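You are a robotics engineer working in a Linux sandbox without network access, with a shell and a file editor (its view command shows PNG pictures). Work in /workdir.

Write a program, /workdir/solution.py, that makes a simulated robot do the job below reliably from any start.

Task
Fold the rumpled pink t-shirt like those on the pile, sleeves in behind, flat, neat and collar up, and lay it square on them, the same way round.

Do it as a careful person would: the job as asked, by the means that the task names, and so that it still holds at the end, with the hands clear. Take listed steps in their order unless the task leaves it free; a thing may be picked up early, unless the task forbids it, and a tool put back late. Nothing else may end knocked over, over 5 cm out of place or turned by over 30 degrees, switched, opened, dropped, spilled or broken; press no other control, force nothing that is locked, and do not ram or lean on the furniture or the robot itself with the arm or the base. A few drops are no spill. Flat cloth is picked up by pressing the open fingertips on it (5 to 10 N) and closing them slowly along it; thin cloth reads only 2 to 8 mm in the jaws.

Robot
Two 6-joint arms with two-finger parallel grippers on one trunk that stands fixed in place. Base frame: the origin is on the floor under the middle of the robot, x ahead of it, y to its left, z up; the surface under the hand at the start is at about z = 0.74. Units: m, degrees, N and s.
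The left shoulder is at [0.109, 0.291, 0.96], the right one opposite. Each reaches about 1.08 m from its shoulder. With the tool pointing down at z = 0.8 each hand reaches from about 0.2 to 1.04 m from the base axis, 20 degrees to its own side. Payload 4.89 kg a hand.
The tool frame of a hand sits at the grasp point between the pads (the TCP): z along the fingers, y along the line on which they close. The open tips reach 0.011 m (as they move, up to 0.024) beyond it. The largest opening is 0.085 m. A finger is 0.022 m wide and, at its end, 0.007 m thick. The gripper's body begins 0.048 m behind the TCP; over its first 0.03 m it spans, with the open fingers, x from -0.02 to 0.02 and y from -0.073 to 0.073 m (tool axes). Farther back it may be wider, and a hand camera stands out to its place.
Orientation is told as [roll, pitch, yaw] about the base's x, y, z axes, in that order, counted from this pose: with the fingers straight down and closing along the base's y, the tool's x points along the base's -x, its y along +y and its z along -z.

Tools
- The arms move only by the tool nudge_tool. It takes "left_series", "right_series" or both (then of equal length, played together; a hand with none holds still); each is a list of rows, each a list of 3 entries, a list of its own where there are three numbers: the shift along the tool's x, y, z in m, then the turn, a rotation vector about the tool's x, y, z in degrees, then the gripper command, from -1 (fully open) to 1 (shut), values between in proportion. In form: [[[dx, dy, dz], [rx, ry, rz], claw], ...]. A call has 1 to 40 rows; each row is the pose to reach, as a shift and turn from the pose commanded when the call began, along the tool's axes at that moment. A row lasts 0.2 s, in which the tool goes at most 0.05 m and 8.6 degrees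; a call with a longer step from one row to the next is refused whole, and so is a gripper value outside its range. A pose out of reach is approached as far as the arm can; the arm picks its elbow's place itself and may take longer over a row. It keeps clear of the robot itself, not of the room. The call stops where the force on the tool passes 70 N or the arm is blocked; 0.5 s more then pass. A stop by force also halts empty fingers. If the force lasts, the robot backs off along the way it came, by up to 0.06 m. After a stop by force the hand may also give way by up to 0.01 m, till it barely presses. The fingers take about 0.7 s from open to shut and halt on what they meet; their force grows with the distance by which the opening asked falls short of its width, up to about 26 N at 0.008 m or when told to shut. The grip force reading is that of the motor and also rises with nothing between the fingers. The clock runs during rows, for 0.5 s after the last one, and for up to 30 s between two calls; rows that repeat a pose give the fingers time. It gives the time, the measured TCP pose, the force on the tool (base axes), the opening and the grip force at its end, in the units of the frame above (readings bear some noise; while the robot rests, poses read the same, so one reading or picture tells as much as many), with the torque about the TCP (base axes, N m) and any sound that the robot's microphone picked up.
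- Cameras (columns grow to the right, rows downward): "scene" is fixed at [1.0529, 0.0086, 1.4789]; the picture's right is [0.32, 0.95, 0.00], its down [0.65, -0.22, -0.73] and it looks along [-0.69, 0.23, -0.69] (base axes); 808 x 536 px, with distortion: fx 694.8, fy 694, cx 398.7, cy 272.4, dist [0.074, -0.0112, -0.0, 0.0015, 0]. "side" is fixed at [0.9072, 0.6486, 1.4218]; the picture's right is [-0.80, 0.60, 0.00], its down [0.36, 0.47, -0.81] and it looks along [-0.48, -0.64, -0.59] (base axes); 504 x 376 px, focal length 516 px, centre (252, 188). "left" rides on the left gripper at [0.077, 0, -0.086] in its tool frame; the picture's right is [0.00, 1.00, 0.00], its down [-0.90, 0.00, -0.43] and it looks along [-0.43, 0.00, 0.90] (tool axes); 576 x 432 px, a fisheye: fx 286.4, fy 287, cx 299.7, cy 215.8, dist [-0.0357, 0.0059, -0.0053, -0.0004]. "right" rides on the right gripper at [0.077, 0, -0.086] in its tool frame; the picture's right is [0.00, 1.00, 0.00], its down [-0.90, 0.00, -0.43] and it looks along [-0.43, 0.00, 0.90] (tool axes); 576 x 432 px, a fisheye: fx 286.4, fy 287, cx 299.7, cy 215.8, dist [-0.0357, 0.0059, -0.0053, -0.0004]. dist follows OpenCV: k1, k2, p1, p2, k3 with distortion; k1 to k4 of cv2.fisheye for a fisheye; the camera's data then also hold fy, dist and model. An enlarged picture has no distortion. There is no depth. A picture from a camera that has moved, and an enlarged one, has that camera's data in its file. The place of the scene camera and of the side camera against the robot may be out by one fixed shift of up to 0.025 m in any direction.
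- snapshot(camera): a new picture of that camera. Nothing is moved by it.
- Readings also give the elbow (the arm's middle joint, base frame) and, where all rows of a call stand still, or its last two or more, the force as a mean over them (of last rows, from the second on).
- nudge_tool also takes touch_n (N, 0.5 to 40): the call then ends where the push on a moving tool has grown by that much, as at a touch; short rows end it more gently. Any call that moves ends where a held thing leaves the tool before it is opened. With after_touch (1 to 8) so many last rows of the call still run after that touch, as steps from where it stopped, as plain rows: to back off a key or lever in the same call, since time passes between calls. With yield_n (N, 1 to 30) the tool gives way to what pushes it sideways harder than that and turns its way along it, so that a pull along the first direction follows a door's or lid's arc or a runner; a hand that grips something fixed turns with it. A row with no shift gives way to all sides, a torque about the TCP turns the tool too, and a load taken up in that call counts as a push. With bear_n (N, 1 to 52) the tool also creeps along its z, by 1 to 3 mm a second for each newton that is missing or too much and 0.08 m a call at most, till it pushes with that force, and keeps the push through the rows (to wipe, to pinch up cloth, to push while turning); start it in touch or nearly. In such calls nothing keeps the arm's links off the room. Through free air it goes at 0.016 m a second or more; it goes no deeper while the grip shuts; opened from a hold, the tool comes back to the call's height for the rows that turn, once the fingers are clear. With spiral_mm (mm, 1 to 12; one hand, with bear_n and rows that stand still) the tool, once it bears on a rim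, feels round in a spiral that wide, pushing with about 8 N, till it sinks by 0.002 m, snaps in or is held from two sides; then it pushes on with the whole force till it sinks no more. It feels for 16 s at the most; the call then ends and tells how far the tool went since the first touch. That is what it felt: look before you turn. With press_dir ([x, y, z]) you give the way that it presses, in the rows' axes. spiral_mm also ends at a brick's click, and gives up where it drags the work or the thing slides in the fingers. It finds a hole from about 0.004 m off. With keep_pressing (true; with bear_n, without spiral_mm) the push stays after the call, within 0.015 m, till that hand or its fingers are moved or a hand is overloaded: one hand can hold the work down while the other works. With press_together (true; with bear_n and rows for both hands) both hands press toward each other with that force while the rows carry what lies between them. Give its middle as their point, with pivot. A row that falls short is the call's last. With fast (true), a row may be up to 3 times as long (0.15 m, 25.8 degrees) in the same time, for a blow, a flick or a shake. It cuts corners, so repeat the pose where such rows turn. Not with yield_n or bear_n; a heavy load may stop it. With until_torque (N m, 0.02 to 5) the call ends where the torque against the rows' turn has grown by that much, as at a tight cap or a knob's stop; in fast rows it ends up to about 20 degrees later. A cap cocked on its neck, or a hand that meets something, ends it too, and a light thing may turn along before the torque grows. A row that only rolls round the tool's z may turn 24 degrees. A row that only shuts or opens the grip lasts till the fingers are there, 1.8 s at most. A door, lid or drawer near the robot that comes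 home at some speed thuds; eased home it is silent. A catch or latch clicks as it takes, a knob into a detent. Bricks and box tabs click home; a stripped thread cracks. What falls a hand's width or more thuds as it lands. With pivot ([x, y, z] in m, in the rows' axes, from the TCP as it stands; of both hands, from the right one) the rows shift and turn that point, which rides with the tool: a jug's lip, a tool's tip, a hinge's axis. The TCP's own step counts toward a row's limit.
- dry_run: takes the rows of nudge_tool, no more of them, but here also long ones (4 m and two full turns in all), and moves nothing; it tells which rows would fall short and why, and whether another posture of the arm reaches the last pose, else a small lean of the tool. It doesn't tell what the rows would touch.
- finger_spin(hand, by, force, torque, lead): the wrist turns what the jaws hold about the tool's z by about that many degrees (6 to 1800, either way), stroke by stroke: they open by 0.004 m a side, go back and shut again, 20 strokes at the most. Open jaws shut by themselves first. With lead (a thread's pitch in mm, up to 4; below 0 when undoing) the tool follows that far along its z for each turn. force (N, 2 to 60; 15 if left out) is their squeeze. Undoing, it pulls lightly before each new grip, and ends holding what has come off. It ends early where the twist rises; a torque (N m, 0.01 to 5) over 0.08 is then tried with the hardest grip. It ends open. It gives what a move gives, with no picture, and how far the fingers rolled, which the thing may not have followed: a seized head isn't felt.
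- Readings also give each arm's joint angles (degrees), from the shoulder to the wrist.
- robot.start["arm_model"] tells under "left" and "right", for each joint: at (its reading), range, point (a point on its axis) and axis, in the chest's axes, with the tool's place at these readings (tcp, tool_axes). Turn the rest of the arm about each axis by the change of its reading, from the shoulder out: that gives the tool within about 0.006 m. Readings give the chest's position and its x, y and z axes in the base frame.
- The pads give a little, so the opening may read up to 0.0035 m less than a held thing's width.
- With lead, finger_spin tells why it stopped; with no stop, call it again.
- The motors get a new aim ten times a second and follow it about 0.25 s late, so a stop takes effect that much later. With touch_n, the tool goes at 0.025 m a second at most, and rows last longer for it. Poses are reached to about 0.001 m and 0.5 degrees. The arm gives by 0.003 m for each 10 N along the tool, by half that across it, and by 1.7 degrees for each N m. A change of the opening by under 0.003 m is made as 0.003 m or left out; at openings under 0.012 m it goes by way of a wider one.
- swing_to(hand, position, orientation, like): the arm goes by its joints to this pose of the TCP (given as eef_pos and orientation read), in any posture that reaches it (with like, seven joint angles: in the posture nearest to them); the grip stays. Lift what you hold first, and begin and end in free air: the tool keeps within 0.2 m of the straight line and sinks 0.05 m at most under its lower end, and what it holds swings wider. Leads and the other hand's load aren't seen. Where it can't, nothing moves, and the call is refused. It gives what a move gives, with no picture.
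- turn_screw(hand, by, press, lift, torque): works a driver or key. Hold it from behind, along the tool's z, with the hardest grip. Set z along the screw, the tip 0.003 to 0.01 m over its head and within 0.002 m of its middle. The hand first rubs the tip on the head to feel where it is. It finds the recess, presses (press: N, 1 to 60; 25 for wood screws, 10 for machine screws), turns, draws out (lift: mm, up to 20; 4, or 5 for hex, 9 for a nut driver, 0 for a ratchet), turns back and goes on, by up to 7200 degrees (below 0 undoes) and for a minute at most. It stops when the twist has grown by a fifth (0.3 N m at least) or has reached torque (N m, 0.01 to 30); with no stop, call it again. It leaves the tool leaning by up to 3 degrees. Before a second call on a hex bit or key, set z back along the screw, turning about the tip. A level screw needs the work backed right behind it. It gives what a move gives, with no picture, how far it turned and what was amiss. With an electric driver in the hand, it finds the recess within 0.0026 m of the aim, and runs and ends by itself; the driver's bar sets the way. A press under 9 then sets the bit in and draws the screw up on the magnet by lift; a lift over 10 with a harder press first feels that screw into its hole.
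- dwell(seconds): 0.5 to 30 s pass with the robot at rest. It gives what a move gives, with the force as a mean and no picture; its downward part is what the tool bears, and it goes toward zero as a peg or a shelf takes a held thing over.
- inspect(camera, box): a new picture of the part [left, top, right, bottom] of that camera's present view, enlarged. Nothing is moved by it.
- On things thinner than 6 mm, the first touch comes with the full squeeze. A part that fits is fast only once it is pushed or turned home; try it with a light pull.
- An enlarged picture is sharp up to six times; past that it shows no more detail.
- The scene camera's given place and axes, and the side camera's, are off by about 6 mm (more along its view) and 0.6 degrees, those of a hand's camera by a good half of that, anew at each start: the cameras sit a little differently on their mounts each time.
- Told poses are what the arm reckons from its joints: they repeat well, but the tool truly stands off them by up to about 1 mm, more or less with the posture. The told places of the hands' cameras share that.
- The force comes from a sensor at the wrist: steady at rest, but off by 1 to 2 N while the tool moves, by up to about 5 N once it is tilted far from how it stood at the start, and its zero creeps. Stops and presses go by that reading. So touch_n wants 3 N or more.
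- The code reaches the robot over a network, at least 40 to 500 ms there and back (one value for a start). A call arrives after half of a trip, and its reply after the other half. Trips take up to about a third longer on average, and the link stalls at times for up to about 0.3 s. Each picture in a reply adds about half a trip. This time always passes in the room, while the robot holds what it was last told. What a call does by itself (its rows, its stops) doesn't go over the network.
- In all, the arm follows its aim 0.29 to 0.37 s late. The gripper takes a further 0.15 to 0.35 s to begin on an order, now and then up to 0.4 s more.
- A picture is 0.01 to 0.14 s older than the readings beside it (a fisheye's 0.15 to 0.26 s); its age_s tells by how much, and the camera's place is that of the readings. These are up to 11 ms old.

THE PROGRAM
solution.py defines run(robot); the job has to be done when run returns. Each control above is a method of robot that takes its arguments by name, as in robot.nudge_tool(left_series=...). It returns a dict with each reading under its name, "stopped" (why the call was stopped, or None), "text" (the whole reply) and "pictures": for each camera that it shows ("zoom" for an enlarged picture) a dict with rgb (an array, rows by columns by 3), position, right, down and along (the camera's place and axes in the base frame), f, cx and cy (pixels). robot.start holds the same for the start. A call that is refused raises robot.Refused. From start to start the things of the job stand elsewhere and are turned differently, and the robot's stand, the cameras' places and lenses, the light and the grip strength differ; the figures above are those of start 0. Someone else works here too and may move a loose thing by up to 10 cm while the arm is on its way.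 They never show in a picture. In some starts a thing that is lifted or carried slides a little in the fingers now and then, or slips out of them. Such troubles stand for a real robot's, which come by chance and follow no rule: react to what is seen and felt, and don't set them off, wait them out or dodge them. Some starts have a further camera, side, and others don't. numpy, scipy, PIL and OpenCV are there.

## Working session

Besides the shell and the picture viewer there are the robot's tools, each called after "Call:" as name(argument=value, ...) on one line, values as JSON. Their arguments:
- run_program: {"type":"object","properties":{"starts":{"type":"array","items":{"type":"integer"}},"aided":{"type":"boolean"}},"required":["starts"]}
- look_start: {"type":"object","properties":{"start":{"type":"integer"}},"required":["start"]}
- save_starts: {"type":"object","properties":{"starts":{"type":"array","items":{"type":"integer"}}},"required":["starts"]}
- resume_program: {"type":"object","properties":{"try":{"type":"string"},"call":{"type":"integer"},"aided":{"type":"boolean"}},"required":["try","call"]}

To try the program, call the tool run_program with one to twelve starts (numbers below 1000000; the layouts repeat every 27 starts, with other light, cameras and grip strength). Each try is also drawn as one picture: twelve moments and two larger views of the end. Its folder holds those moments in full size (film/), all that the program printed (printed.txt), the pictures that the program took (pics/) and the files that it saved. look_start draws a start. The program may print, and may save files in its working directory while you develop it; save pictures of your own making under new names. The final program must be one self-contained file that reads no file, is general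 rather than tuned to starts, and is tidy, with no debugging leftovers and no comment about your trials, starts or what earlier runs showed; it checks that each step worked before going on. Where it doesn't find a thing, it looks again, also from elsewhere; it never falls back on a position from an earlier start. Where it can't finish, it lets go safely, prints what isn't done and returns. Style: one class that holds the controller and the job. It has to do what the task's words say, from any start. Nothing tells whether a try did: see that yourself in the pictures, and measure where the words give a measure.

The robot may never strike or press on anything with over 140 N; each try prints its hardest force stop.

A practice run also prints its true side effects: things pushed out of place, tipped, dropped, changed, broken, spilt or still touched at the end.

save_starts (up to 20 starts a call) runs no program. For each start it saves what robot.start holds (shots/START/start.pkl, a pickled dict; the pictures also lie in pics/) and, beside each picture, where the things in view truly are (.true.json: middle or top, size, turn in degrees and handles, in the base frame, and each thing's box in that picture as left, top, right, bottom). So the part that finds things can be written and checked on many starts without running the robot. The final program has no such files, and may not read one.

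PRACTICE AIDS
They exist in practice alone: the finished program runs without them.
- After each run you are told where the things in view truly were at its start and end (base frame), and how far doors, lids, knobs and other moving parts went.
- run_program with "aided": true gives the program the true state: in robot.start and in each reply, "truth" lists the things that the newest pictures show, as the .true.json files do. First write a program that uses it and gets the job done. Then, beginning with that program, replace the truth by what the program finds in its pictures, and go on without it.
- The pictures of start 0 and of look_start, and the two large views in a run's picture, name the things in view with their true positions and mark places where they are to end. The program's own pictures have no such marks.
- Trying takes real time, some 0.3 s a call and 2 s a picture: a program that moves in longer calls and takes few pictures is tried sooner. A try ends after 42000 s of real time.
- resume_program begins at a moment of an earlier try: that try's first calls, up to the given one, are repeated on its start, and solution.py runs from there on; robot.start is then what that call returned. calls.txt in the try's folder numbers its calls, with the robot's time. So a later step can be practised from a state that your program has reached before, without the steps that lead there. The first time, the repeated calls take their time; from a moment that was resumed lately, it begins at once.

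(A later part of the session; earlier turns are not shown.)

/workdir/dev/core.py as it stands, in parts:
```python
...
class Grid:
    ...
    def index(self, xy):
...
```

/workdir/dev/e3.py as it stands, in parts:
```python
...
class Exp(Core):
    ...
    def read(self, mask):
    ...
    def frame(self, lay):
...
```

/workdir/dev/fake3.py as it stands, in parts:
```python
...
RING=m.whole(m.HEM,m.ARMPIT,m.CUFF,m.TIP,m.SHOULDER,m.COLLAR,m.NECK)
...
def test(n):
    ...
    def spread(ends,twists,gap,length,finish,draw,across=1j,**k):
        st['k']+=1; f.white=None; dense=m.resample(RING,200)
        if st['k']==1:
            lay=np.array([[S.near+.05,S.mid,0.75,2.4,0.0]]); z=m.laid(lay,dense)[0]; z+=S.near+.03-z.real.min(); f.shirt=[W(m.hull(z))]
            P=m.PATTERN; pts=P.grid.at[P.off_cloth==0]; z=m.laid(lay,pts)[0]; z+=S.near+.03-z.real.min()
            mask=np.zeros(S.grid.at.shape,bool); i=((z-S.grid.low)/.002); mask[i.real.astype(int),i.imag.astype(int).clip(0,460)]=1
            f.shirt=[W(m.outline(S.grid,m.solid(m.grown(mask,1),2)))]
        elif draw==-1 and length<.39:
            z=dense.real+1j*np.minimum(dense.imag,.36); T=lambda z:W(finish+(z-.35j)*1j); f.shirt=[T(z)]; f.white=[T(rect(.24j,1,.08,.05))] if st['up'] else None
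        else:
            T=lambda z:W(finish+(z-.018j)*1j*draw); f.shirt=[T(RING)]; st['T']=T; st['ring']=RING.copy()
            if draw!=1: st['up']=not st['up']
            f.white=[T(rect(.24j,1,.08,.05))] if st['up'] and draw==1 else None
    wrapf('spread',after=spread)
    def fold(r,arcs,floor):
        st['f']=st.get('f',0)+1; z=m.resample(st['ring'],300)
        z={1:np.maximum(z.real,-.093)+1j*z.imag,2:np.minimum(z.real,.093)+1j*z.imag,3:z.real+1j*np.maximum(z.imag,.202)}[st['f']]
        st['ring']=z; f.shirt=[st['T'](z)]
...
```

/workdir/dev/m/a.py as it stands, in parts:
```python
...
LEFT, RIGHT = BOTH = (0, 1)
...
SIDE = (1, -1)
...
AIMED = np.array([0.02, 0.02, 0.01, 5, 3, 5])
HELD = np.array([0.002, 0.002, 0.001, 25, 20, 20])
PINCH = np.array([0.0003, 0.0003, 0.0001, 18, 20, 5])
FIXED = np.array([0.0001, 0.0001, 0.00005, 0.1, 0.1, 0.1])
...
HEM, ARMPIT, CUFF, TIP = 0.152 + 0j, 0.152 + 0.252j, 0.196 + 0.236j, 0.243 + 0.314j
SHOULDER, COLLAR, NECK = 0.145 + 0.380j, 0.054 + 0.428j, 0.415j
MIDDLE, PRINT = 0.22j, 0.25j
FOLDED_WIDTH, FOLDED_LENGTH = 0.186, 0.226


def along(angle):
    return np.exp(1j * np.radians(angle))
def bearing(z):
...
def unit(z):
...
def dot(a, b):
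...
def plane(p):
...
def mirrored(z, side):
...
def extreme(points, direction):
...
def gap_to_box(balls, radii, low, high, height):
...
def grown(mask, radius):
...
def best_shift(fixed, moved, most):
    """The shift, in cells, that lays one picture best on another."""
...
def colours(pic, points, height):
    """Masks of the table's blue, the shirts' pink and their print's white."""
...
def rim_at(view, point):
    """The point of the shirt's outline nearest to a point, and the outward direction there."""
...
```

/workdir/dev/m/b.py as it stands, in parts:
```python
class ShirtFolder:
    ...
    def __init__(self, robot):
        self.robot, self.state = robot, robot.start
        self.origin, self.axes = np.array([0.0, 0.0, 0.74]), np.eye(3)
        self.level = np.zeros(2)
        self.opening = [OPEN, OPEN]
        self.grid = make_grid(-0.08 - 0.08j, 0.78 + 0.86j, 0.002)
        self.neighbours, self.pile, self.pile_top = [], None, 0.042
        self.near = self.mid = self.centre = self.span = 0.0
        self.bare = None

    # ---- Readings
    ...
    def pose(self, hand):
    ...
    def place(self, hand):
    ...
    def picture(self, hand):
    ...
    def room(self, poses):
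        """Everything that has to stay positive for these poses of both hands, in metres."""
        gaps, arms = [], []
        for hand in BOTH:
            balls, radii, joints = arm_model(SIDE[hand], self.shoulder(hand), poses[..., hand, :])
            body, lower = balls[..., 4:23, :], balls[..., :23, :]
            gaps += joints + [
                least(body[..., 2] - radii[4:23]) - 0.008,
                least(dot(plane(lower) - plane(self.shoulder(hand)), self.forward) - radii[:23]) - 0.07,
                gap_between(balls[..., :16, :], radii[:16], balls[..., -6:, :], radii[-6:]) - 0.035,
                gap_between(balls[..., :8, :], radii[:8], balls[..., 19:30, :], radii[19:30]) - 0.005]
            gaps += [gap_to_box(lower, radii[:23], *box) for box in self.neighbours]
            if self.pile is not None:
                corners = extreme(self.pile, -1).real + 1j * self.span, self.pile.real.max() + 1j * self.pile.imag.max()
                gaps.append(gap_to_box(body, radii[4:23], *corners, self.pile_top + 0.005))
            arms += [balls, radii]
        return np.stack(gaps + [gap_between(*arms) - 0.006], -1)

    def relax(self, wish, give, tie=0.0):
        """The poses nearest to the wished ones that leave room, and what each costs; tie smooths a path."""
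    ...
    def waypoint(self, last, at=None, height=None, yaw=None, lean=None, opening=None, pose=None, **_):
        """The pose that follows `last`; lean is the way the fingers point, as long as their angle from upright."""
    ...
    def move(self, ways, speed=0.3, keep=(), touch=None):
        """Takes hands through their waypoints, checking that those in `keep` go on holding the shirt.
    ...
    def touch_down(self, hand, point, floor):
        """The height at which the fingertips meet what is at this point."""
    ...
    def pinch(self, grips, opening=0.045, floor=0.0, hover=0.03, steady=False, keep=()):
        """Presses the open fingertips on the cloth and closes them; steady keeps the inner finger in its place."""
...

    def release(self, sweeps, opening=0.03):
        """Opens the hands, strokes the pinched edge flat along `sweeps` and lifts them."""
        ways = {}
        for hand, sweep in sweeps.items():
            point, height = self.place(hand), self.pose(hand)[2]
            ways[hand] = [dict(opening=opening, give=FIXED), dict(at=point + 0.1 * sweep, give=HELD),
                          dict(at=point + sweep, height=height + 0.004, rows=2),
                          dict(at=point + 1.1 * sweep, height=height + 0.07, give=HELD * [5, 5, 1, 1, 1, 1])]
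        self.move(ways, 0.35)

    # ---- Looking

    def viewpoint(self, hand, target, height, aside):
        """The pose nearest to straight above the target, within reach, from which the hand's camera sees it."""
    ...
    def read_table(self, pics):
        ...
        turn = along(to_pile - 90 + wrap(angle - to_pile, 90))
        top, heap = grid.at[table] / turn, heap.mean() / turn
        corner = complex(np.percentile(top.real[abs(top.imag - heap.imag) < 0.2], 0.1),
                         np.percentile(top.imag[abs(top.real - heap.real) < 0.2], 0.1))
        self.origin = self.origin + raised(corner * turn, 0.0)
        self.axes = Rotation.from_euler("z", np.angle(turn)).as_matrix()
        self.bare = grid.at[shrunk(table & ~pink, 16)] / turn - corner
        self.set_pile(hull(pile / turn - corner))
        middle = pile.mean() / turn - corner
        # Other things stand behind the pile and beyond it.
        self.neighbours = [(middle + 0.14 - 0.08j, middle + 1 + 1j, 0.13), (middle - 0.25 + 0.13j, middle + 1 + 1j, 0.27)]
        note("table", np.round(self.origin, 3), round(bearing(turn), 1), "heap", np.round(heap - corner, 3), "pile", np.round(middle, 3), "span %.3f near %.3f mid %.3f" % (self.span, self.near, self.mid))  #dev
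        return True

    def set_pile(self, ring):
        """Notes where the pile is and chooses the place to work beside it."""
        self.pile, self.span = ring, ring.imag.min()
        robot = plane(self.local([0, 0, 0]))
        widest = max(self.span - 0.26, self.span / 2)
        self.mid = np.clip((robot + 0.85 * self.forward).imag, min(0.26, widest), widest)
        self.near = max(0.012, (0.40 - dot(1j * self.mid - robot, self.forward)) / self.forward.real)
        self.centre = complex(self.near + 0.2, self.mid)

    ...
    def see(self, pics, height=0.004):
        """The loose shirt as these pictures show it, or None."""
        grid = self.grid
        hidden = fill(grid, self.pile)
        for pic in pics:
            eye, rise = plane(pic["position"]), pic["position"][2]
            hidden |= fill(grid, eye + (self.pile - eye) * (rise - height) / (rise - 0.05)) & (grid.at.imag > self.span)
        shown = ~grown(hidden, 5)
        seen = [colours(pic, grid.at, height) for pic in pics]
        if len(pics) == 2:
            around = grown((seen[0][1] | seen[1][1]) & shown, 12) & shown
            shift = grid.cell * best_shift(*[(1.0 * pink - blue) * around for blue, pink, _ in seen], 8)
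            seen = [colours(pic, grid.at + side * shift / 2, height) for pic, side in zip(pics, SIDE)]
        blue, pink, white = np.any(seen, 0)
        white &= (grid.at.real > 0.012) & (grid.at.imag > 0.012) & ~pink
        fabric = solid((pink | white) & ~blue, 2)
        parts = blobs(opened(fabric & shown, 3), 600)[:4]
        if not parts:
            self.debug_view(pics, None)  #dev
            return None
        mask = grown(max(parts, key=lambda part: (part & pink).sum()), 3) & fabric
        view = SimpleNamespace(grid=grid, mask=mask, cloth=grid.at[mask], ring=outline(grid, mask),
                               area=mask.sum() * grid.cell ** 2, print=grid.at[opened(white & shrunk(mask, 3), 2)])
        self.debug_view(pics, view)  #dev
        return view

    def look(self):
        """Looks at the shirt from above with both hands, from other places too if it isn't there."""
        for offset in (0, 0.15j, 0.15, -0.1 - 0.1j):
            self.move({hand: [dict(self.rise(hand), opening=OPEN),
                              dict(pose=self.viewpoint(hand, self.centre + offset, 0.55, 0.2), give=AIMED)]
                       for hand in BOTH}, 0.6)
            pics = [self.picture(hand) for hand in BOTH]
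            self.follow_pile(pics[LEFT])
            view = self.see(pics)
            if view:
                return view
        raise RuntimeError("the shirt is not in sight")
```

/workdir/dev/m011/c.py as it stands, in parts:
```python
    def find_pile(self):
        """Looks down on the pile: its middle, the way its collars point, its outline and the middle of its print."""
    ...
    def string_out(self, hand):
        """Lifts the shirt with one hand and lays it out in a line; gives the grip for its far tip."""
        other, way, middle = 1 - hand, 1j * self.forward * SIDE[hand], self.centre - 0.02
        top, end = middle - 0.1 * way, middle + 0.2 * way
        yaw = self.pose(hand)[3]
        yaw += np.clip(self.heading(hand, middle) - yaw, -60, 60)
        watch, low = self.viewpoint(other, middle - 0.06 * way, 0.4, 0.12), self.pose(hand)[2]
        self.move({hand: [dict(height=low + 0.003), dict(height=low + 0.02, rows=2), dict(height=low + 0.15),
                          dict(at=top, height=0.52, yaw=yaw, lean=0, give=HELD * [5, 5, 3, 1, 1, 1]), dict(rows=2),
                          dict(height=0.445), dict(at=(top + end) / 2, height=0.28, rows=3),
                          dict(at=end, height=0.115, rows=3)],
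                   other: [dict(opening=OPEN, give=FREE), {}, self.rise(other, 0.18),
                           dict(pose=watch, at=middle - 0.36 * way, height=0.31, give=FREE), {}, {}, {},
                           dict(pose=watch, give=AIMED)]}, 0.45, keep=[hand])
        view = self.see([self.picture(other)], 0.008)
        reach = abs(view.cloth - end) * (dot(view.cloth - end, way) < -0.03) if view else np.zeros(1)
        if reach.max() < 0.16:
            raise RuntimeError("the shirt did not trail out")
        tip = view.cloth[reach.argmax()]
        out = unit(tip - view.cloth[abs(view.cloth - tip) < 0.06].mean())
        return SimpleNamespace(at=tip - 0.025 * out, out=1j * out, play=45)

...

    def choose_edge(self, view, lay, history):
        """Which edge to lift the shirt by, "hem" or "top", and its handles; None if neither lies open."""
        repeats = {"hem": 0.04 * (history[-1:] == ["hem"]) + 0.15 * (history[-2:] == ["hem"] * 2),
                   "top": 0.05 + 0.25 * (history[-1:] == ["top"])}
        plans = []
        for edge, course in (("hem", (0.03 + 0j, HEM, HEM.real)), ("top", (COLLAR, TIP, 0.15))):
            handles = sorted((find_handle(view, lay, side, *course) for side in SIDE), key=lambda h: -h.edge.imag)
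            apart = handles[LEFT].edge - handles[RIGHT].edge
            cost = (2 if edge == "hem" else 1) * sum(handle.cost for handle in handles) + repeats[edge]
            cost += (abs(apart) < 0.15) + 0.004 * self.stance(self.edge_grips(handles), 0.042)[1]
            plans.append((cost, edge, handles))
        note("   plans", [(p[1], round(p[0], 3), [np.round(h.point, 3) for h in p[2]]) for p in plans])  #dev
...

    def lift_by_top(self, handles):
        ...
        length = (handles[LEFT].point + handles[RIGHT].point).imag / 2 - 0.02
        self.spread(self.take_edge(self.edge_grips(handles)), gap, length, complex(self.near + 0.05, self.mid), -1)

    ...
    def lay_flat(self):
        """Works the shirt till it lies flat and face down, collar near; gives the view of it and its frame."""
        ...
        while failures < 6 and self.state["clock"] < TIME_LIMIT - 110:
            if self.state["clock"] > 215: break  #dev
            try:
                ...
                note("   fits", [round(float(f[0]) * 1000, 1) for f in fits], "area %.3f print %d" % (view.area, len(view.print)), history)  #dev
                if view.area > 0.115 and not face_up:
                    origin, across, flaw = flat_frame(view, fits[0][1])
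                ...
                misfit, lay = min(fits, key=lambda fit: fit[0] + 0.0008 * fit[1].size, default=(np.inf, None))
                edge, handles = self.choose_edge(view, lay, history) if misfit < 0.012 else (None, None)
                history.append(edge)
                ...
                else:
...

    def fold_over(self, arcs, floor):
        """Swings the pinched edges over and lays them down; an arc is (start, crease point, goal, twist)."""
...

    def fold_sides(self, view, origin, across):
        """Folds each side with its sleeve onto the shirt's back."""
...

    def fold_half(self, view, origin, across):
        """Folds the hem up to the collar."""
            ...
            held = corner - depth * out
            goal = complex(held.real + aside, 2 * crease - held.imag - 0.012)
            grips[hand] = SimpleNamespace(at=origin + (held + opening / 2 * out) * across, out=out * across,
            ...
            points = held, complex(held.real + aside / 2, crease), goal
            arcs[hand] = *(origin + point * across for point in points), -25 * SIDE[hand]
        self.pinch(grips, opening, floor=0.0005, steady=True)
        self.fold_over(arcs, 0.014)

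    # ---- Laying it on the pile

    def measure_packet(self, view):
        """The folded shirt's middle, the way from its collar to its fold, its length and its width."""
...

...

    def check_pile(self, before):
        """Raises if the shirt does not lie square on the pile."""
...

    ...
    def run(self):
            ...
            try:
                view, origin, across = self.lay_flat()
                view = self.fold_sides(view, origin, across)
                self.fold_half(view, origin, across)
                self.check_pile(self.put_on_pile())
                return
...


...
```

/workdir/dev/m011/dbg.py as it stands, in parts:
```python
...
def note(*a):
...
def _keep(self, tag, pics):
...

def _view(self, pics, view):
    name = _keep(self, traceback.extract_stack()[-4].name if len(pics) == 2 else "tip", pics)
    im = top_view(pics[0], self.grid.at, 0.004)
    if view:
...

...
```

```bash
cd /workdir; python3 - <<'E'
def sub(p,a,b):
    s=open(p).read(); assert s.count(a)==1,(a,s.count(a)); open(p,'w').write(s.replace(a,b))
A,B,C='dev/m/a.py','dev/m/b.py','dev/m/c.py'
sub(A,"PINCH = np.array","CARRIED = np.array([0.002, 0.002, 0.001, 10, 8, 30])\nPINCH = np.array")
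sub(B,"        self.bare = None\n","        self.bare, self.skew = None, 0j\n")
sub(B,"""                gaps.append(gap_to_box(body, radii[4:23], *corners, self.pile_top + 0.005))
""","""                gaps.append(np.minimum(gap_to_box(body, radii[4:23], *corners, self.pile_top + 0.005),
                                       gap_to_box(balls[..., :4, :], radii[:4], *corners, 0.015) + 0.006))
""")
sub(B,"""        middle = pile.mean() / turn - corner
        # Other things stand behind the pile and beyond it.
        self.neighbours = [(middle + 0.14 - 0.08j, middle + 1 + 1j, 0.13), (middle - 0.25 + 0.13j, middle + 1 + 1j, 0.27)]
""","")
sub(B,'"pile", np.round(middle, 3)','"pile", np.round(self.pile.mean(), 3)')
sub(B,"""        self.pile, self.span = ring, ring.imag.min()
""","""        self.pile, self.span = ring, ring.imag.min()
        # Other things stand behind the pile and to the left of it.
        self.neighbours = [(complex(ring.real.max() + 0.025, self.span + 0.02), 2 + 2j, 0.13),
                           (1j * (ring.imag.max() + 0.012), 2 + 2j, 0.28)]
""")
sub(B,'''        """The loose shirt as these pictures show it, or None."""''','''        """The loose shirt as the pictures of one hand or both show it, or None."""''')
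sub(B,"""        for pic in pics:
            eye""","""        for pic in pics.values():
            eye""")
sub(B,"""        seen = [colours(pic, grid.at, height) for pic in pics]
        if len(pics) == 2:
            around = grown((seen[0][1] | seen[1][1]) & shown, 12) & shown
            shift = grid.cell * best_shift(*[(1.0 * pink - blue) * around for blue, pink, _ in seen], 8)
            seen = [colours(pic, grid.at + side * shift / 2, height) for pic, side in zip(pics, SIDE)]
        blue, pink, white = np.any(seen, 0)
""","""        if len(pics) == 2:
            seen = [colours(pics[hand], grid.at, height) for hand in BOTH]
            around = grown((seen[LEFT][1] | seen[RIGHT][1]) & shown, 12) & shown
            self.skew = grid.cell * best_shift(*[(1.0 * pink - blue) * around for blue, pink, _ in seen], 8) / 2
        blue, pink, white = np.any([colours(pics[hand], grid.at + SIDE[hand] * self.skew, height) for hand in pics], 0)
""")
sub(B,"pics = [self.picture(hand) for hand in BOTH]\n            self.follow","pics = {hand: self.picture(hand) for hand in BOTH}\n            self.follow")
sub(B,'''    def release(self, sweeps, opening=0.03):''','''    def release(self, sweeps, opening=0.03, keep=()):''')
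sub(B,"        self.move(ways, 0.35)\n\n    # ---- Looking","        self.move(ways, 0.35, keep)\n\n    # ---- Looking")
sub(C,"self.see([self.picture(other)], 0.008)","self.see({other: self.picture(other)}, 0.008)")
sub('dev/m/dbg.py',"""def _view(self, pics, view):
    name = _keep(self, traceback.extract_stack()[-4].name if len(pics) == 2 else "tip", pics)""","""def _view(self, pics, view):
    pics = list(pics.values())
    name = _keep(self, traceback.extract_stack()[-4].name if len(pics) == 2 else "tip" if traceback.extract_stack()[-3].name == "string_out" else "crease", pics)""")
sub(C,'''repeats = {"hem": 0.04 * (history[-1:] == ["hem"]) + 0.15 * (history[-2:] == ["hem"] * 2),''','''repeats = {"hem": 0.25 * (history[-1:] == ["hem"] and not face_up) + 0.15 * (history[-2:] == ["hem"] * 2),''')
sub(C,"def choose_edge(self, view, lay, history):","def choose_edge(self, view, lay, face_up, history):")
sub(C,"self.choose_edge(view, lay, history)","self.choose_edge(view, lay, face_up, history)")
sub(C,"if view.area > 0.115 and not face_up:",'if view.area > 0.115 and not face_up and history[-1:] == ["top"]:')
sub(C,"complex(self.near + 0.05, self.mid), -1)","complex(self.near + 0.062, self.mid), -1)")
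sub(C,'if self.state["clock"] > 215: break','if self.state["clock"] > 200 and history[-1:] != ["top"] or self.state["clock"] > 225: break')
s=open(C).read()
i,j=s.index("    def fold_over("),s.index("    def fold_half(")
s=s[:i]+'''    def fold_over(self, arcs):
        """Swings the pinched edges over and down; an arc is (start, crease point, goal, twist, final height)."""
        ways = {}
        for hand, (start, crease, goal, twist, floor) in arcs.items():
            yaw, lag, ways[hand] = self.pose(hand)[3], self.place(hand) - start, []
            for angle in (25, 60, 95, 130, 160, 180):
                swing, share = along(angle), angle / 180
                point = crease + abs(swing.real) * ((start if angle < 90 else goal) - crease)
                ways[hand].append(dict(at=point + lag * max(0, 1 - angle / 50), yaw=yaw + share * twist,
                                       height=0.82 * abs(start - crease) * swing.imag + floor * min(1, 2 * share),
                                       lean=-30 * share * unit(goal - crease), rows=2))
        self.move(ways, 0.24, keep=BOTH)

    def fold_side(self, side, flat, view, origin, across):
        """Folds one side with its sleeve onto the shirt's back; `flat` is the view from before any fold."""
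        def half(seen):
            return mirrored((seen.ring - origin) / across, side)

        def on_table(point):
            return origin + mirrored(point, side) * across

        def hem_edge(seen):
            level = extreme(half(seen), 1 - 1j).imag + 0.022
            return complex(half(seen)[abs(half(seen).imag - level) < 0.004].real.max(), level)

        def arc(held, pull, shift, *rest):
            crease = HEM_CREASE + dot(held - HEM_CREASE, line) * line
            return *(on_table(point + shift) for point in (held, crease, 2 * crease - held + 0.008 + pull)), *rest

        opening, depth, over = 0.038, 0.023, -side * across
        seam, line = unit(TIP - SHOULDER), unit(TOP_CREASE + 0.012 - HEM_CREASE)
        sleeve = half(view)[(half(view).real > 0.16) & (half(view).imag > 0.2) & (view.ring.imag < self.span - 0.035)]
        if not len(sleeve):
            raise RuntimeError("a sleeve is hidden")
        tip = sleeve[np.argmin(abs(sleeve - SHOULDER - 0.105 * seam) - 0.5 * sleeve.real)]
        cuff, out = rim_at(view, on_table(tip))
        out = unit(out - over)
        hem = SimpleNamespace(at=on_table(hem_edge(view) + opening / 2 - depth), out=over)
        top = SimpleNamespace(at=cuff + (opening / 2 - depth) * out, out=out, twist=2 * bearing(-over / out))
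        far, near = BOTH[::side]
        self.pinch({far: hem, near: top}, opening, steady=True)
        held = SHOULDER + abs(tip - SHOULDER) * seam - depth * mirrored(out / across, side)
        self.fold_over({far: arc(hem_edge(flat) - depth, -0.003j, hem_edge(view) - hem_edge(flat), 0, 0.012),
                        near: arc(held, 0.003j, 0, top.twist, 0.022)})
        # The sleeve is laid down short, then drawn on until the crease is seen to be in its place.
        self.release({far: 0.022 * over}, 0.026, keep=[near])
        self.move({far: [dict(pose=self.viewpoint(far, self.centre, 0.55, 0.2), give=AIMED)]}, 0.6, keep=[near])
        view = self.see({far: self.picture(far)}) or view
        excess = half(view)[abs(half(view).imag - TOP_CREASE.imag) < 0.03].real.max(initial=0) - TOP_CREASE.real
        note("   excess %.3f tip" % excess, np.round(tip, 3), [round(half(view)[abs(half(view).imag - y) < 0.01].real.max(initial=0), 3) for y in np.arange(0.02, 0.41, 0.04)])  #dev
        if excess > 0.002:
            self.move({near: [dict(at=self.place(near) + 2 * min(excess, 0.035) * over)]}, 0.1, keep=[near])
        self.release({near: 0.022 * over}, 0.026)
        view = self.look()
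        note("   side", side, [round(half(view)[abs(half(view).imag - y) < 0.01].real.max(initial=0), 3) for y in np.arange(0.02, 0.41, 0.04)])  #dev
        if half(view).real.max() > TOP_CREASE.real + 0.03:
            raise RuntimeError("a side did not fold in")
        return view

'''+s[j:]
s=s.replace("""for point in points), -25 * SIDE[hand]
        self.pinch(grips, opening, floor=0.0005, steady=True)
        self.fold_over(arcs, 0.014)
""","""for point in points), -25 * SIDE[hand], 0.024
        self.pinch(grips, opening, floor=0.0005, steady=True)
        self.fold_over(arcs)
        self.release({hand: 0.03j * across for hand in BOTH}, 0.026)
""")
s=s.replace("goal = complex(held.real + aside, 2 * crease - held.imag - 0.012)","goal = complex(held.real + aside + 0.002 * SIDE[hand], 2 * crease - held.imag - 0.014)")
i,j=s.index("    def measure_packet("),s.index("    def check_pile(")
s=s[:i]+'''    def measure_packet(self, view, axis):
        """The middle of the folded shirt's fold, the way from its collar to there, its length and the fold's width."""
        def section(level):
            right, left = np.percentile(z.imag[abs(z.real - level) < 0.015], [2, 98])
            return complex(level, (right + left) / 2), left - right + 0.004

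        for _ in range(2):
            z = view.cloth / axis
            first, last = z.real.min(), np.percentile(z.real, 97) + 0.006
            if abs(last - first - FOLDED_LENGTH) > 0.04:
                raise RuntimeError("the shirt did not fold in half")
            (chest, _), (waist, width) = section(first + 0.055), section(last - 0.04)
            fold, axis = complex(last, waist.imag) * axis, axis * unit(waist - chest)
        note("packet", np.round(fold, 4), "axis %.1f size %.3f %.3f extent %.3f %.3f" % (bearing(axis), last - first, width, np.ptp(z.real), np.ptp(z.imag)))  #dev
        if abs(np.ptp(z.imag) - FOLDED_WIDTH) > 0.045:
            raise RuntimeError("the folded shirt is out of shape")
        return fold, axis, last - first, width

    def put_on_pile(self, axis):
        """Lifts the folded shirt by its fold and lays it on the pile, collar first, which turns it face up."""
        pile = self.find_pile()
        self.set_pile(pile.ring)
        self.pile_top = self.touch_down(LEFT, pile.middle, 0.05)
        note("pile top", self.pile_top)  #dev
        fold, axis, length, width = self.measure_packet(self.look(), axis)
        pile.middle += self.pile.mean() - pile.ring.mean()
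        opening, depth = 0.056, 0.034
        hang, lane = length - depth, max(width / 2 - 0.022, 0.058)
        holds = {LEFT: (1j * lane, 5j), RIGHT: (-1j * lane, 30j)}
        if ONE_HAND(self): holds = {LEFT: (0j, 0j)}  #dev
        self.pinch({hand: SimpleNamespace(at=fold + (aside - depth + opening / 2) * axis, out=axis, play=8,
                                          lean=(pitch - 15) * axis, yaw=bearing(axis) + 90)
                    for hand, (aside, pitch) in holds.items()}, opening, floor=0.0005, steady=True)
        self.move({hand: [dict(at=fold + (aside - depth - back) * axis, height=height, lean=(pitch + lean) * axis,
                               give=CARRIED, rows=2)
                          for back, height, lean in ((0.015, 0.035, -10), (0.6 * hang, hang, 0),
                                                     (0.6 * hang, hang + self.pile_top + 0.04, 0))]
                   for hand, (aside, pitch) in holds.items()}, 0.24, keep=holds)

        def over_pile(hand, ahead, height, lean):
            aside, pitch = holds[hand]
            return dict(at=pile.middle + (aside + depth - length / 2 + ahead) * pile.axis, height=self.pile_top + height,
                        yaw=bearing(pile.axis) + 90, lean=(pitch + lean) * pile.axis, give=CARRIED, rows=2)

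        # The fingers end pointing along the shirt, as far as there is room behind them.
        leans = np.array([45, 30, 15, 0])
        wish = np.array([[self.waypoint(self.pose(hand), **over_pile(hand, 0.004, 0.03, lean) if hand in holds else {})
                          for hand in BOTH] for lean in leans])
        lean = leans[np.argmin(self.relax(wish, np.tile(CARRIED, (len(leans), 2, 1)))[1] - leans / 15)]
        note("   hands", len(holds), "lean", lean)  #dev
        ways = {hand: [dict(over_pile(hand, hang, hang + 0.035, lean / 2), rows=12),
                       dict(over_pile(hand, hang, hang + 0.015, lean / 2), rows=3)] for hand in holds}
        self.move(ways, 0.24, keep=holds)
        self.move({hand: [over_pile(hand, ahead, max(ahead, 0.03), lean * (0.5 + k / 10))
                          for k, ahead in enumerate(np.linspace(hang - 0.004, 0.004, 6))] for hand in holds},
                  0.24, keep=holds)
        self.release({hand: -0.042 * pile.axis for hand in holds}, 0.034)
        return pile

'''+s[j:]
s=s.replace('''                view, origin, across = self.lay_flat()
                view = self.fold_sides(view, origin, across)
                self.fold_half(view, origin, across)
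                self.check_pile(self.put_on_pile())''','''                flat, *frame = self.lay_flat()
                view = self.fold_side(-1, flat, flat, *frame)
                view = self.fold_side(1, flat, view, *frame)
                self.fold_half(view, *frame)
                self.check_pile(self.put_on_pile(-1j * frame[1]))''')
open(C,'w').write(s)
sub(A,"FOLDED_WIDTH, FOLDED_LENGTH = 0.186, 0.226\n","FOLDED_WIDTH, FOLDED_LENGTH = 0.186, 0.226\n# The side creases taper toward the hem, which lies underneath and must not peep out.\nHEM_CREASE, TOP_CREASE = 0.079 + 0j, 0.096 + 0.35j\n")
open('dev/m/dbg.py','a').write('''

def ONE_HAND(self):
    p = plane(self.origin) + self.pile.mean() * plane(self.axes[:, 0])
    one = [0.668+0.578j, 0.728+0.44j, 0.596+0.478j, 0.405+0.195j, 0.67+0.176j, 0.817+0.256j]
    two = [0.6+0.517j, 0.725+0.391j, 0.459+0.304j, 0.381+0.322j, 0.758+0.369j, 0.346+0.346j]
    import os
    return os.environ["ONE"] == "1" if "ONE" in os.environ else min(abs(p - z) for z in one) < min(abs(p - z) for z in two)
''')
s=open('dev/fake3.py').read()
s=s.replace("def fold(r,arcs,floor):","def fold(r,arcs):").replace("np.maximum(z.real,-.093)","np.maximum(z.real,-.08-.05*z.imag)").replace("np.minimum(z.real,.093)","np.minimum(z.real,.08+.05*z.imag)")
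s=s.replace("""z=dense.real+1j*np.minimum(dense.imag,.36); T=lambda z:W(finish+(z-.35j)*1j); f.shirt=[T(z)];""","""z=dense.real+1j*np.minimum(dense.imag,.36) if st['up'] else RING; T=lambda z:W(finish+(z-.36j)*1j); f.shirt=[T(z)]; st['T']=T; st['ring']=RING.copy();""")
open('dev/fake3.py','w').write(s)
E
./mk.sh; cat dev/devs.py; export OMP_NUM_THREADS=1 OPENBLAS_NUM_THREADS=1; time (ONE=0 python3 dev/fake3.py 0 3 & ONE=1 python3 dev/fake3.py 1 22; wait); grep -v "keep" /tmp/fake/3/log.txt | tail -48 | cut -c1-190
```

```text
import sys,re
for d in sys.argv[1:]:
    out=[]
    for l in open(d+'/log.txt'):
        m=re.search(r'dev\[(\d+), (\d+), (\d+), (\d+)\] room (\S+)#(\d+)',l)
        if m:
            a=list(map(int,m.groups()[:4])); r=float(m.group(5)); w=l.split()[0]
            if ('look' in w or 'survey' in w or 'touch' in w or 'feel' in w or 'find_pile' in w or 'check' in w) and r>-.002: continue
            if max(a[:2])>(45 if 'string' in w or 'pinch' in w else 8) or max(a[2:])>40 or r<-.001: out.append('%s %s %s#%s'%(w[-16:],a,m.group(5),m.group(6)))
        if 'FAILED' in l or ('slant' in l and 'slant 0 short 0.00' not in l): out.append(l.strip())
    print(d.split('/')[-1],'; '.join(out))
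1 clock 198 cpu 16
0 clock 200 cpu 16
3 clock 199 cpu 14
22 clock 200 cpu 15
   flaws [0.32, 0.15, 0.02, 0.04, 0.07, -1.05, 0.02, 0.01, 0.11, -1.02]
   stance [[0.217, 0.03, 0.0, -20.139, 0.0, -0.0, 0.038], [0.514, 0.108, 0.0, -0.118, -0.0, 0.0, 0.038]] 0.8
fold_side/pinch        t=127.8 r=28 n=8 | 0.217 0.030 0.030 -20 0 0 F0 w38.0 | 0.514 0.108 0.030 0 0 0 F0 w38.0 dev[1, 0, 1, 1] room 0.011#24  
fold_side/pinch        t=130.4 r=28 n=9 | 0.224 0.048 0.000 -20 0 0 F0 w3.0 | 0.514 0.089 0.000 0 0 0 F0 w3.0 dev[0, 0, 0, 0] room 0.024#24  
w/fold_over            t=133.6 r=28 n=12 | 0.203 0.247 0.022 20 -7 -29 F0 w3.0 | 0.509 0.215 0.012 0 1 -30 F0 w3.0 dev[0, 0, 0, 0] room 0.037#17  
fold_side/release      t=135.4 r=28 n=5 | 0.203 0.247 0.022 20 -7 -29 F0 w3.0 | 0.509 0.239 0.082 0 1 -30 F0 w26.0 dev[0, 0, 0, 0] room 0.041#17  
run/fold_side          t=137.0 r=28 n=4 | 0.203 0.247 0.022 20 -7 -29 F0 w3.0 | 0.370 0.062 0.444 8 -6 0 F0 w85.0 dev[0, 0, 0, 0] room 0.048#5  
   excess 0.003 tip (0.231+0.32j) [0.082, 0.084, 0.086, 0.088, 0.09, 0.092, 0.095, 0.097, 0.099, 0.101]
run/fold_side          t=138.0 r=28 n=1 | 0.203 0.253 0.022 20 -7 -29 F0 w3.0 | 0.370 0.062 0.444 8 -6 0 F0 w85.0 dev[0, 0, 0, 0] room 0.048#5  
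fold_side/release      t=139.8 r=28 n=5 | 0.203 0.277 0.092 20 -7 -29 F0 w26.0 | 0.370 0.062 0.444 8 -6 0 F0 w85.0 dev[0, 0, 0, 0] room 0.053#5  
fold_side/look         t=141.6 r=28 n=5 | 0.370 0.450 0.444 -8 -6 0 F0 w85.0 | 0.370 0.062 0.444 8 -6 0 F0 w85.0 dev[0, 0, 0, 0] room 0.055#4  
   side -1 [0.082, 0.084, 0.086, 0.088, 0.09, 0.092, 0.095, 0.097, 0.099, 0.101]
   stance [[0.514, 0.404, 0.0, -0.118, 0.0, 0.0, 0.038], [0.21, 0.472, 0.0, 28.191, 0.128, 0.149, 0.038]] 0.7
fold_side/pinch        t=144.0 r=28 n=8 | 0.514 0.404 0.030 0 0 0 F0 w38.0 | 0.210 0.472 0.030 28 0 0 F0 w38.0 dev[0, 0, 0, 0] room 0.029#23  
fold_side/pinch        t=146.6 r=28 n=9 | 0.514 0.423 -0.000 0 0 0 F0 w3.0 | 0.219 0.456 0.000 28 0 0 F0 w3.0 dev[0, 0, 0, 0] room 0.012#23  
w/fold_over            t=149.8 r=28 n=12 | 0.509 0.298 0.012 -4 4 28 F0 w3.0 | 0.199 0.277 0.022 -28 -11 28 F0 w3.0 dev[0, 0, 4, 0] room 0.012#0  
fold_side/release      t=151.6 r=28 n=5 | 0.509 0.273 0.082 -7 7 26 F0 w26.0 | 0.199 0.277 0.022 -28 -11 28 F0 w3.0 dev[0, 0, 3, 0] room 0.012#0  
run/fold_side          t=153.2 r=29 n=4 | 0.370 0.450 0.444 -8 -6 0 F0 w85.0 | 0.199 0.277 0.022 -28 -11 28 F0 w3.0 dev[0, 0, 0, 0] room 0.047#0  
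   excess 0.003 tip (0.219+0.329j) [0.082, 0.084, 0.086, 0.088, 0.09, 0.092, 0.093, 0.095, 0.097, 0.099]
run/fold_side          t=154.2 r=29 n=1 | 0.370 0.450 0.444 -8 -6 0 F0 w85.0 | 0.199 0.271 0.022 -28 -11 28 F0 w3.0 dev[0, 0, 0, 0] room 0.049#17  
fold_side/release      t=156.0 r=29 n=5 | 0.370 0.450 0.444 -8 -6 0 F0 w85.0 | 0.199 0.247 0.092 -28 -11 28 F0 w26.0 dev[0, 0, 0, 0] room 0.053#16  
fold_side/look         t=157.8 r=29 n=5 | 0.370 0.450 0.444 -8 -6 0 F0 w85.0 | 0.370 0.062 0.444 8 -6 0 F0 w85.0 dev[0, 0, 0, 0] room 0.053#16  
   side 1 [0.082, 0.084, 0.086, 0.088, 0.09, 0.092, 0.093, 0.095, 0.097, 0.099]
   stance [[0.53, 0.33, 0.001, -45.118, 0.0, -5.0, 0.046], [0.53, 0.182, 0.001, 44.882, 0.0, 5.0, 0.046]] 0.0
fold_half/pinch        t=159.8 r=29 n=6 | 0.530 0.330 0.030 -45 0 -5 F0 w46.0 | 0.530 0.182 0.031 45 0 5 F0 w46.0 dev[0, 0, 0, 0] room 0.039#0  
fold_half/pinch        t=162.4 r=29 n=9 | 0.513 0.313 0.001 -45 0 -5 F0 w3.0 | 0.513 0.199 0.000 45 0 5 F0 w3.0 dev[0, 0, 0, 0] room 0.018#24  
w/fold_over            t=166.2 r=29 n=15 | 0.173 0.316 0.024 -72 12 27 F0 w3.0 | 0.172 0.198 0.024 71 12 -27 F0 w3.0 dev[0, 0, 2, 2] room 0.013#24  
fold_half/release      t=168.0 r=29 n=5 | 0.140 0.316 0.094 -72 13 27 F0 w26.0 | 0.139 0.198 0.094 72 12 -26 F0 w26.0 dev[0, 0, 0, 1] room 0.013#24  
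put_on_pile/find_pile  t=169.8 r=29 n=5 | 0.187 0.599 0.316 -8 -5 0 F0 w85.0 | 0.139 0.198 0.094 72 12 -26 F0 w26.0 dev[0, 0, 0, 0] room 0.014#18  
pile (0.1753+0.6279j) axis -14.6 size 0.233 0.192 (0.11706170910603436+0.6443689993649767j)
put_on_pile/touch_down t=171.6 r=29 n=5 | 0.175 0.628 0.080 -53 -26 1 F0 w50.0 | 0.139 0.198 0.094 72 12 -26 F0 w26.0 dev[0, 0, 0, 0] room 0.014#18  
put_on_pile/touch_down t=175.2 r=29 n=14 | 0.175 0.628 0.039 -53 -26 1 F0 w50.0 | 0.139 0.198 0.094 72 12 -26 F0 w26.0 dev[0, 1, 0, 0] room 0.009#10 off 0.014 touch
put_on_pile/touch_down t=176.6 r=30 n=3 | 0.175 0.628 0.250 -53 -26 1 F0 w50.0 | 0.139 0.198 0.094 72 12 -26 F0 w26.0 dev[0, 0, 0, 0] room 0.014#18  
pile top 0.03874692455695193
put_on_pile/look       t=178.4 r=30 n=5 | 0.370 0.449 0.444 -8 -6 0 F0 w85.0 | 0.370 0.060 0.444 8 -6 0 F0 w85.0 dev[0, 0, 0, 0] room 0.019#18  
packet (0.336+0.256j) axis -0.0 size 0.226 0.184 extent 0.226 0.200
   stance [[0.33, 0.326, 0.001, 90.009, 4.78, 15.001, 0.056], [0.33, 0.186, 0.001, 89.993, 30.167, 14.999, 0.056]] 0.0
put_on_pile/pinch      t=180.6 r=30 n=7 | 0.330 0.326 0.031 90 5 15 F0 w56.0 | 0.330 0.186 0.030 90 30 15 F0 w56.0 dev[0, 0, 0, 0] room 0.016#24  
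put_on_pile/pinch      t=183.2 r=30 n=9 | 0.302 0.326 0.000 90 5 15 F0 w3.0 | 0.302 0.186 0.000 90 30 15 F0 w3.0 dev[0, 0, 0, 0] room 0.016#24  
run/put_on_pile        t=185.8 r=30 n=9 | 0.187 0.326 0.271 90 5 0 F0 w3.0 | 0.187 0.186 0.271 90 30 0 F0 w3.0 dev[0, 0, 0, 0] room 0.017#24  
   hands 2 lean 30
run/put_on_pile        t=189.6 r=30 n=15 | 0.302 0.667 0.246 75 5 -15 F0 w3.0 | 0.267 0.532 0.246 75 30 -15 F0 w3.0 dev[0, 0, 0, 0] room 0.016#24  
run/put_on_pile        t=192.8 r=30 n=12 | 0.120 0.714 0.069 79 13 -12 F0 w3.0 | 0.085 0.579 0.069 77 31 -27 F0 w3.0 dev[0, 0, 18, 3] room 0.007#10  
put_on_pile/release    t=194.6 r=30 n=5 | 0.076 0.725 0.139 83 20 -7 F0 w34.0 | 0.041 0.591 0.139 86 34 -20 F0 w34.0 dev[1, 0, 7, 9] room 0.006#10  
w/check_pile           t=196.8 r=30 n=7 | 0.078 0.722 0.139 84 20 -6 F0 w34.0 | 0.370 0.060 0.444 8 -6 0 F0 w85.0 dev[4, 0, 0, 0] room 0.013#10  
check_pile/find_pile   t=198.8 r=31 n=6 | 0.202 0.598 0.316 -8 -5 0 F0 w85.0 | 0.370 0.060 0.444 8 -6 0 F0 w85.0 dev[0, 0, 1, 0] room 0.011#10  
pile (0.1745+0.6282j) axis -14.6 size 0.228 0.188 (0.11719682185320458+0.6436941317412912j)
beyond 0.002 -0.001j
real	0m32.147s
user	1m0.381s
sys	0m1.702s
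```

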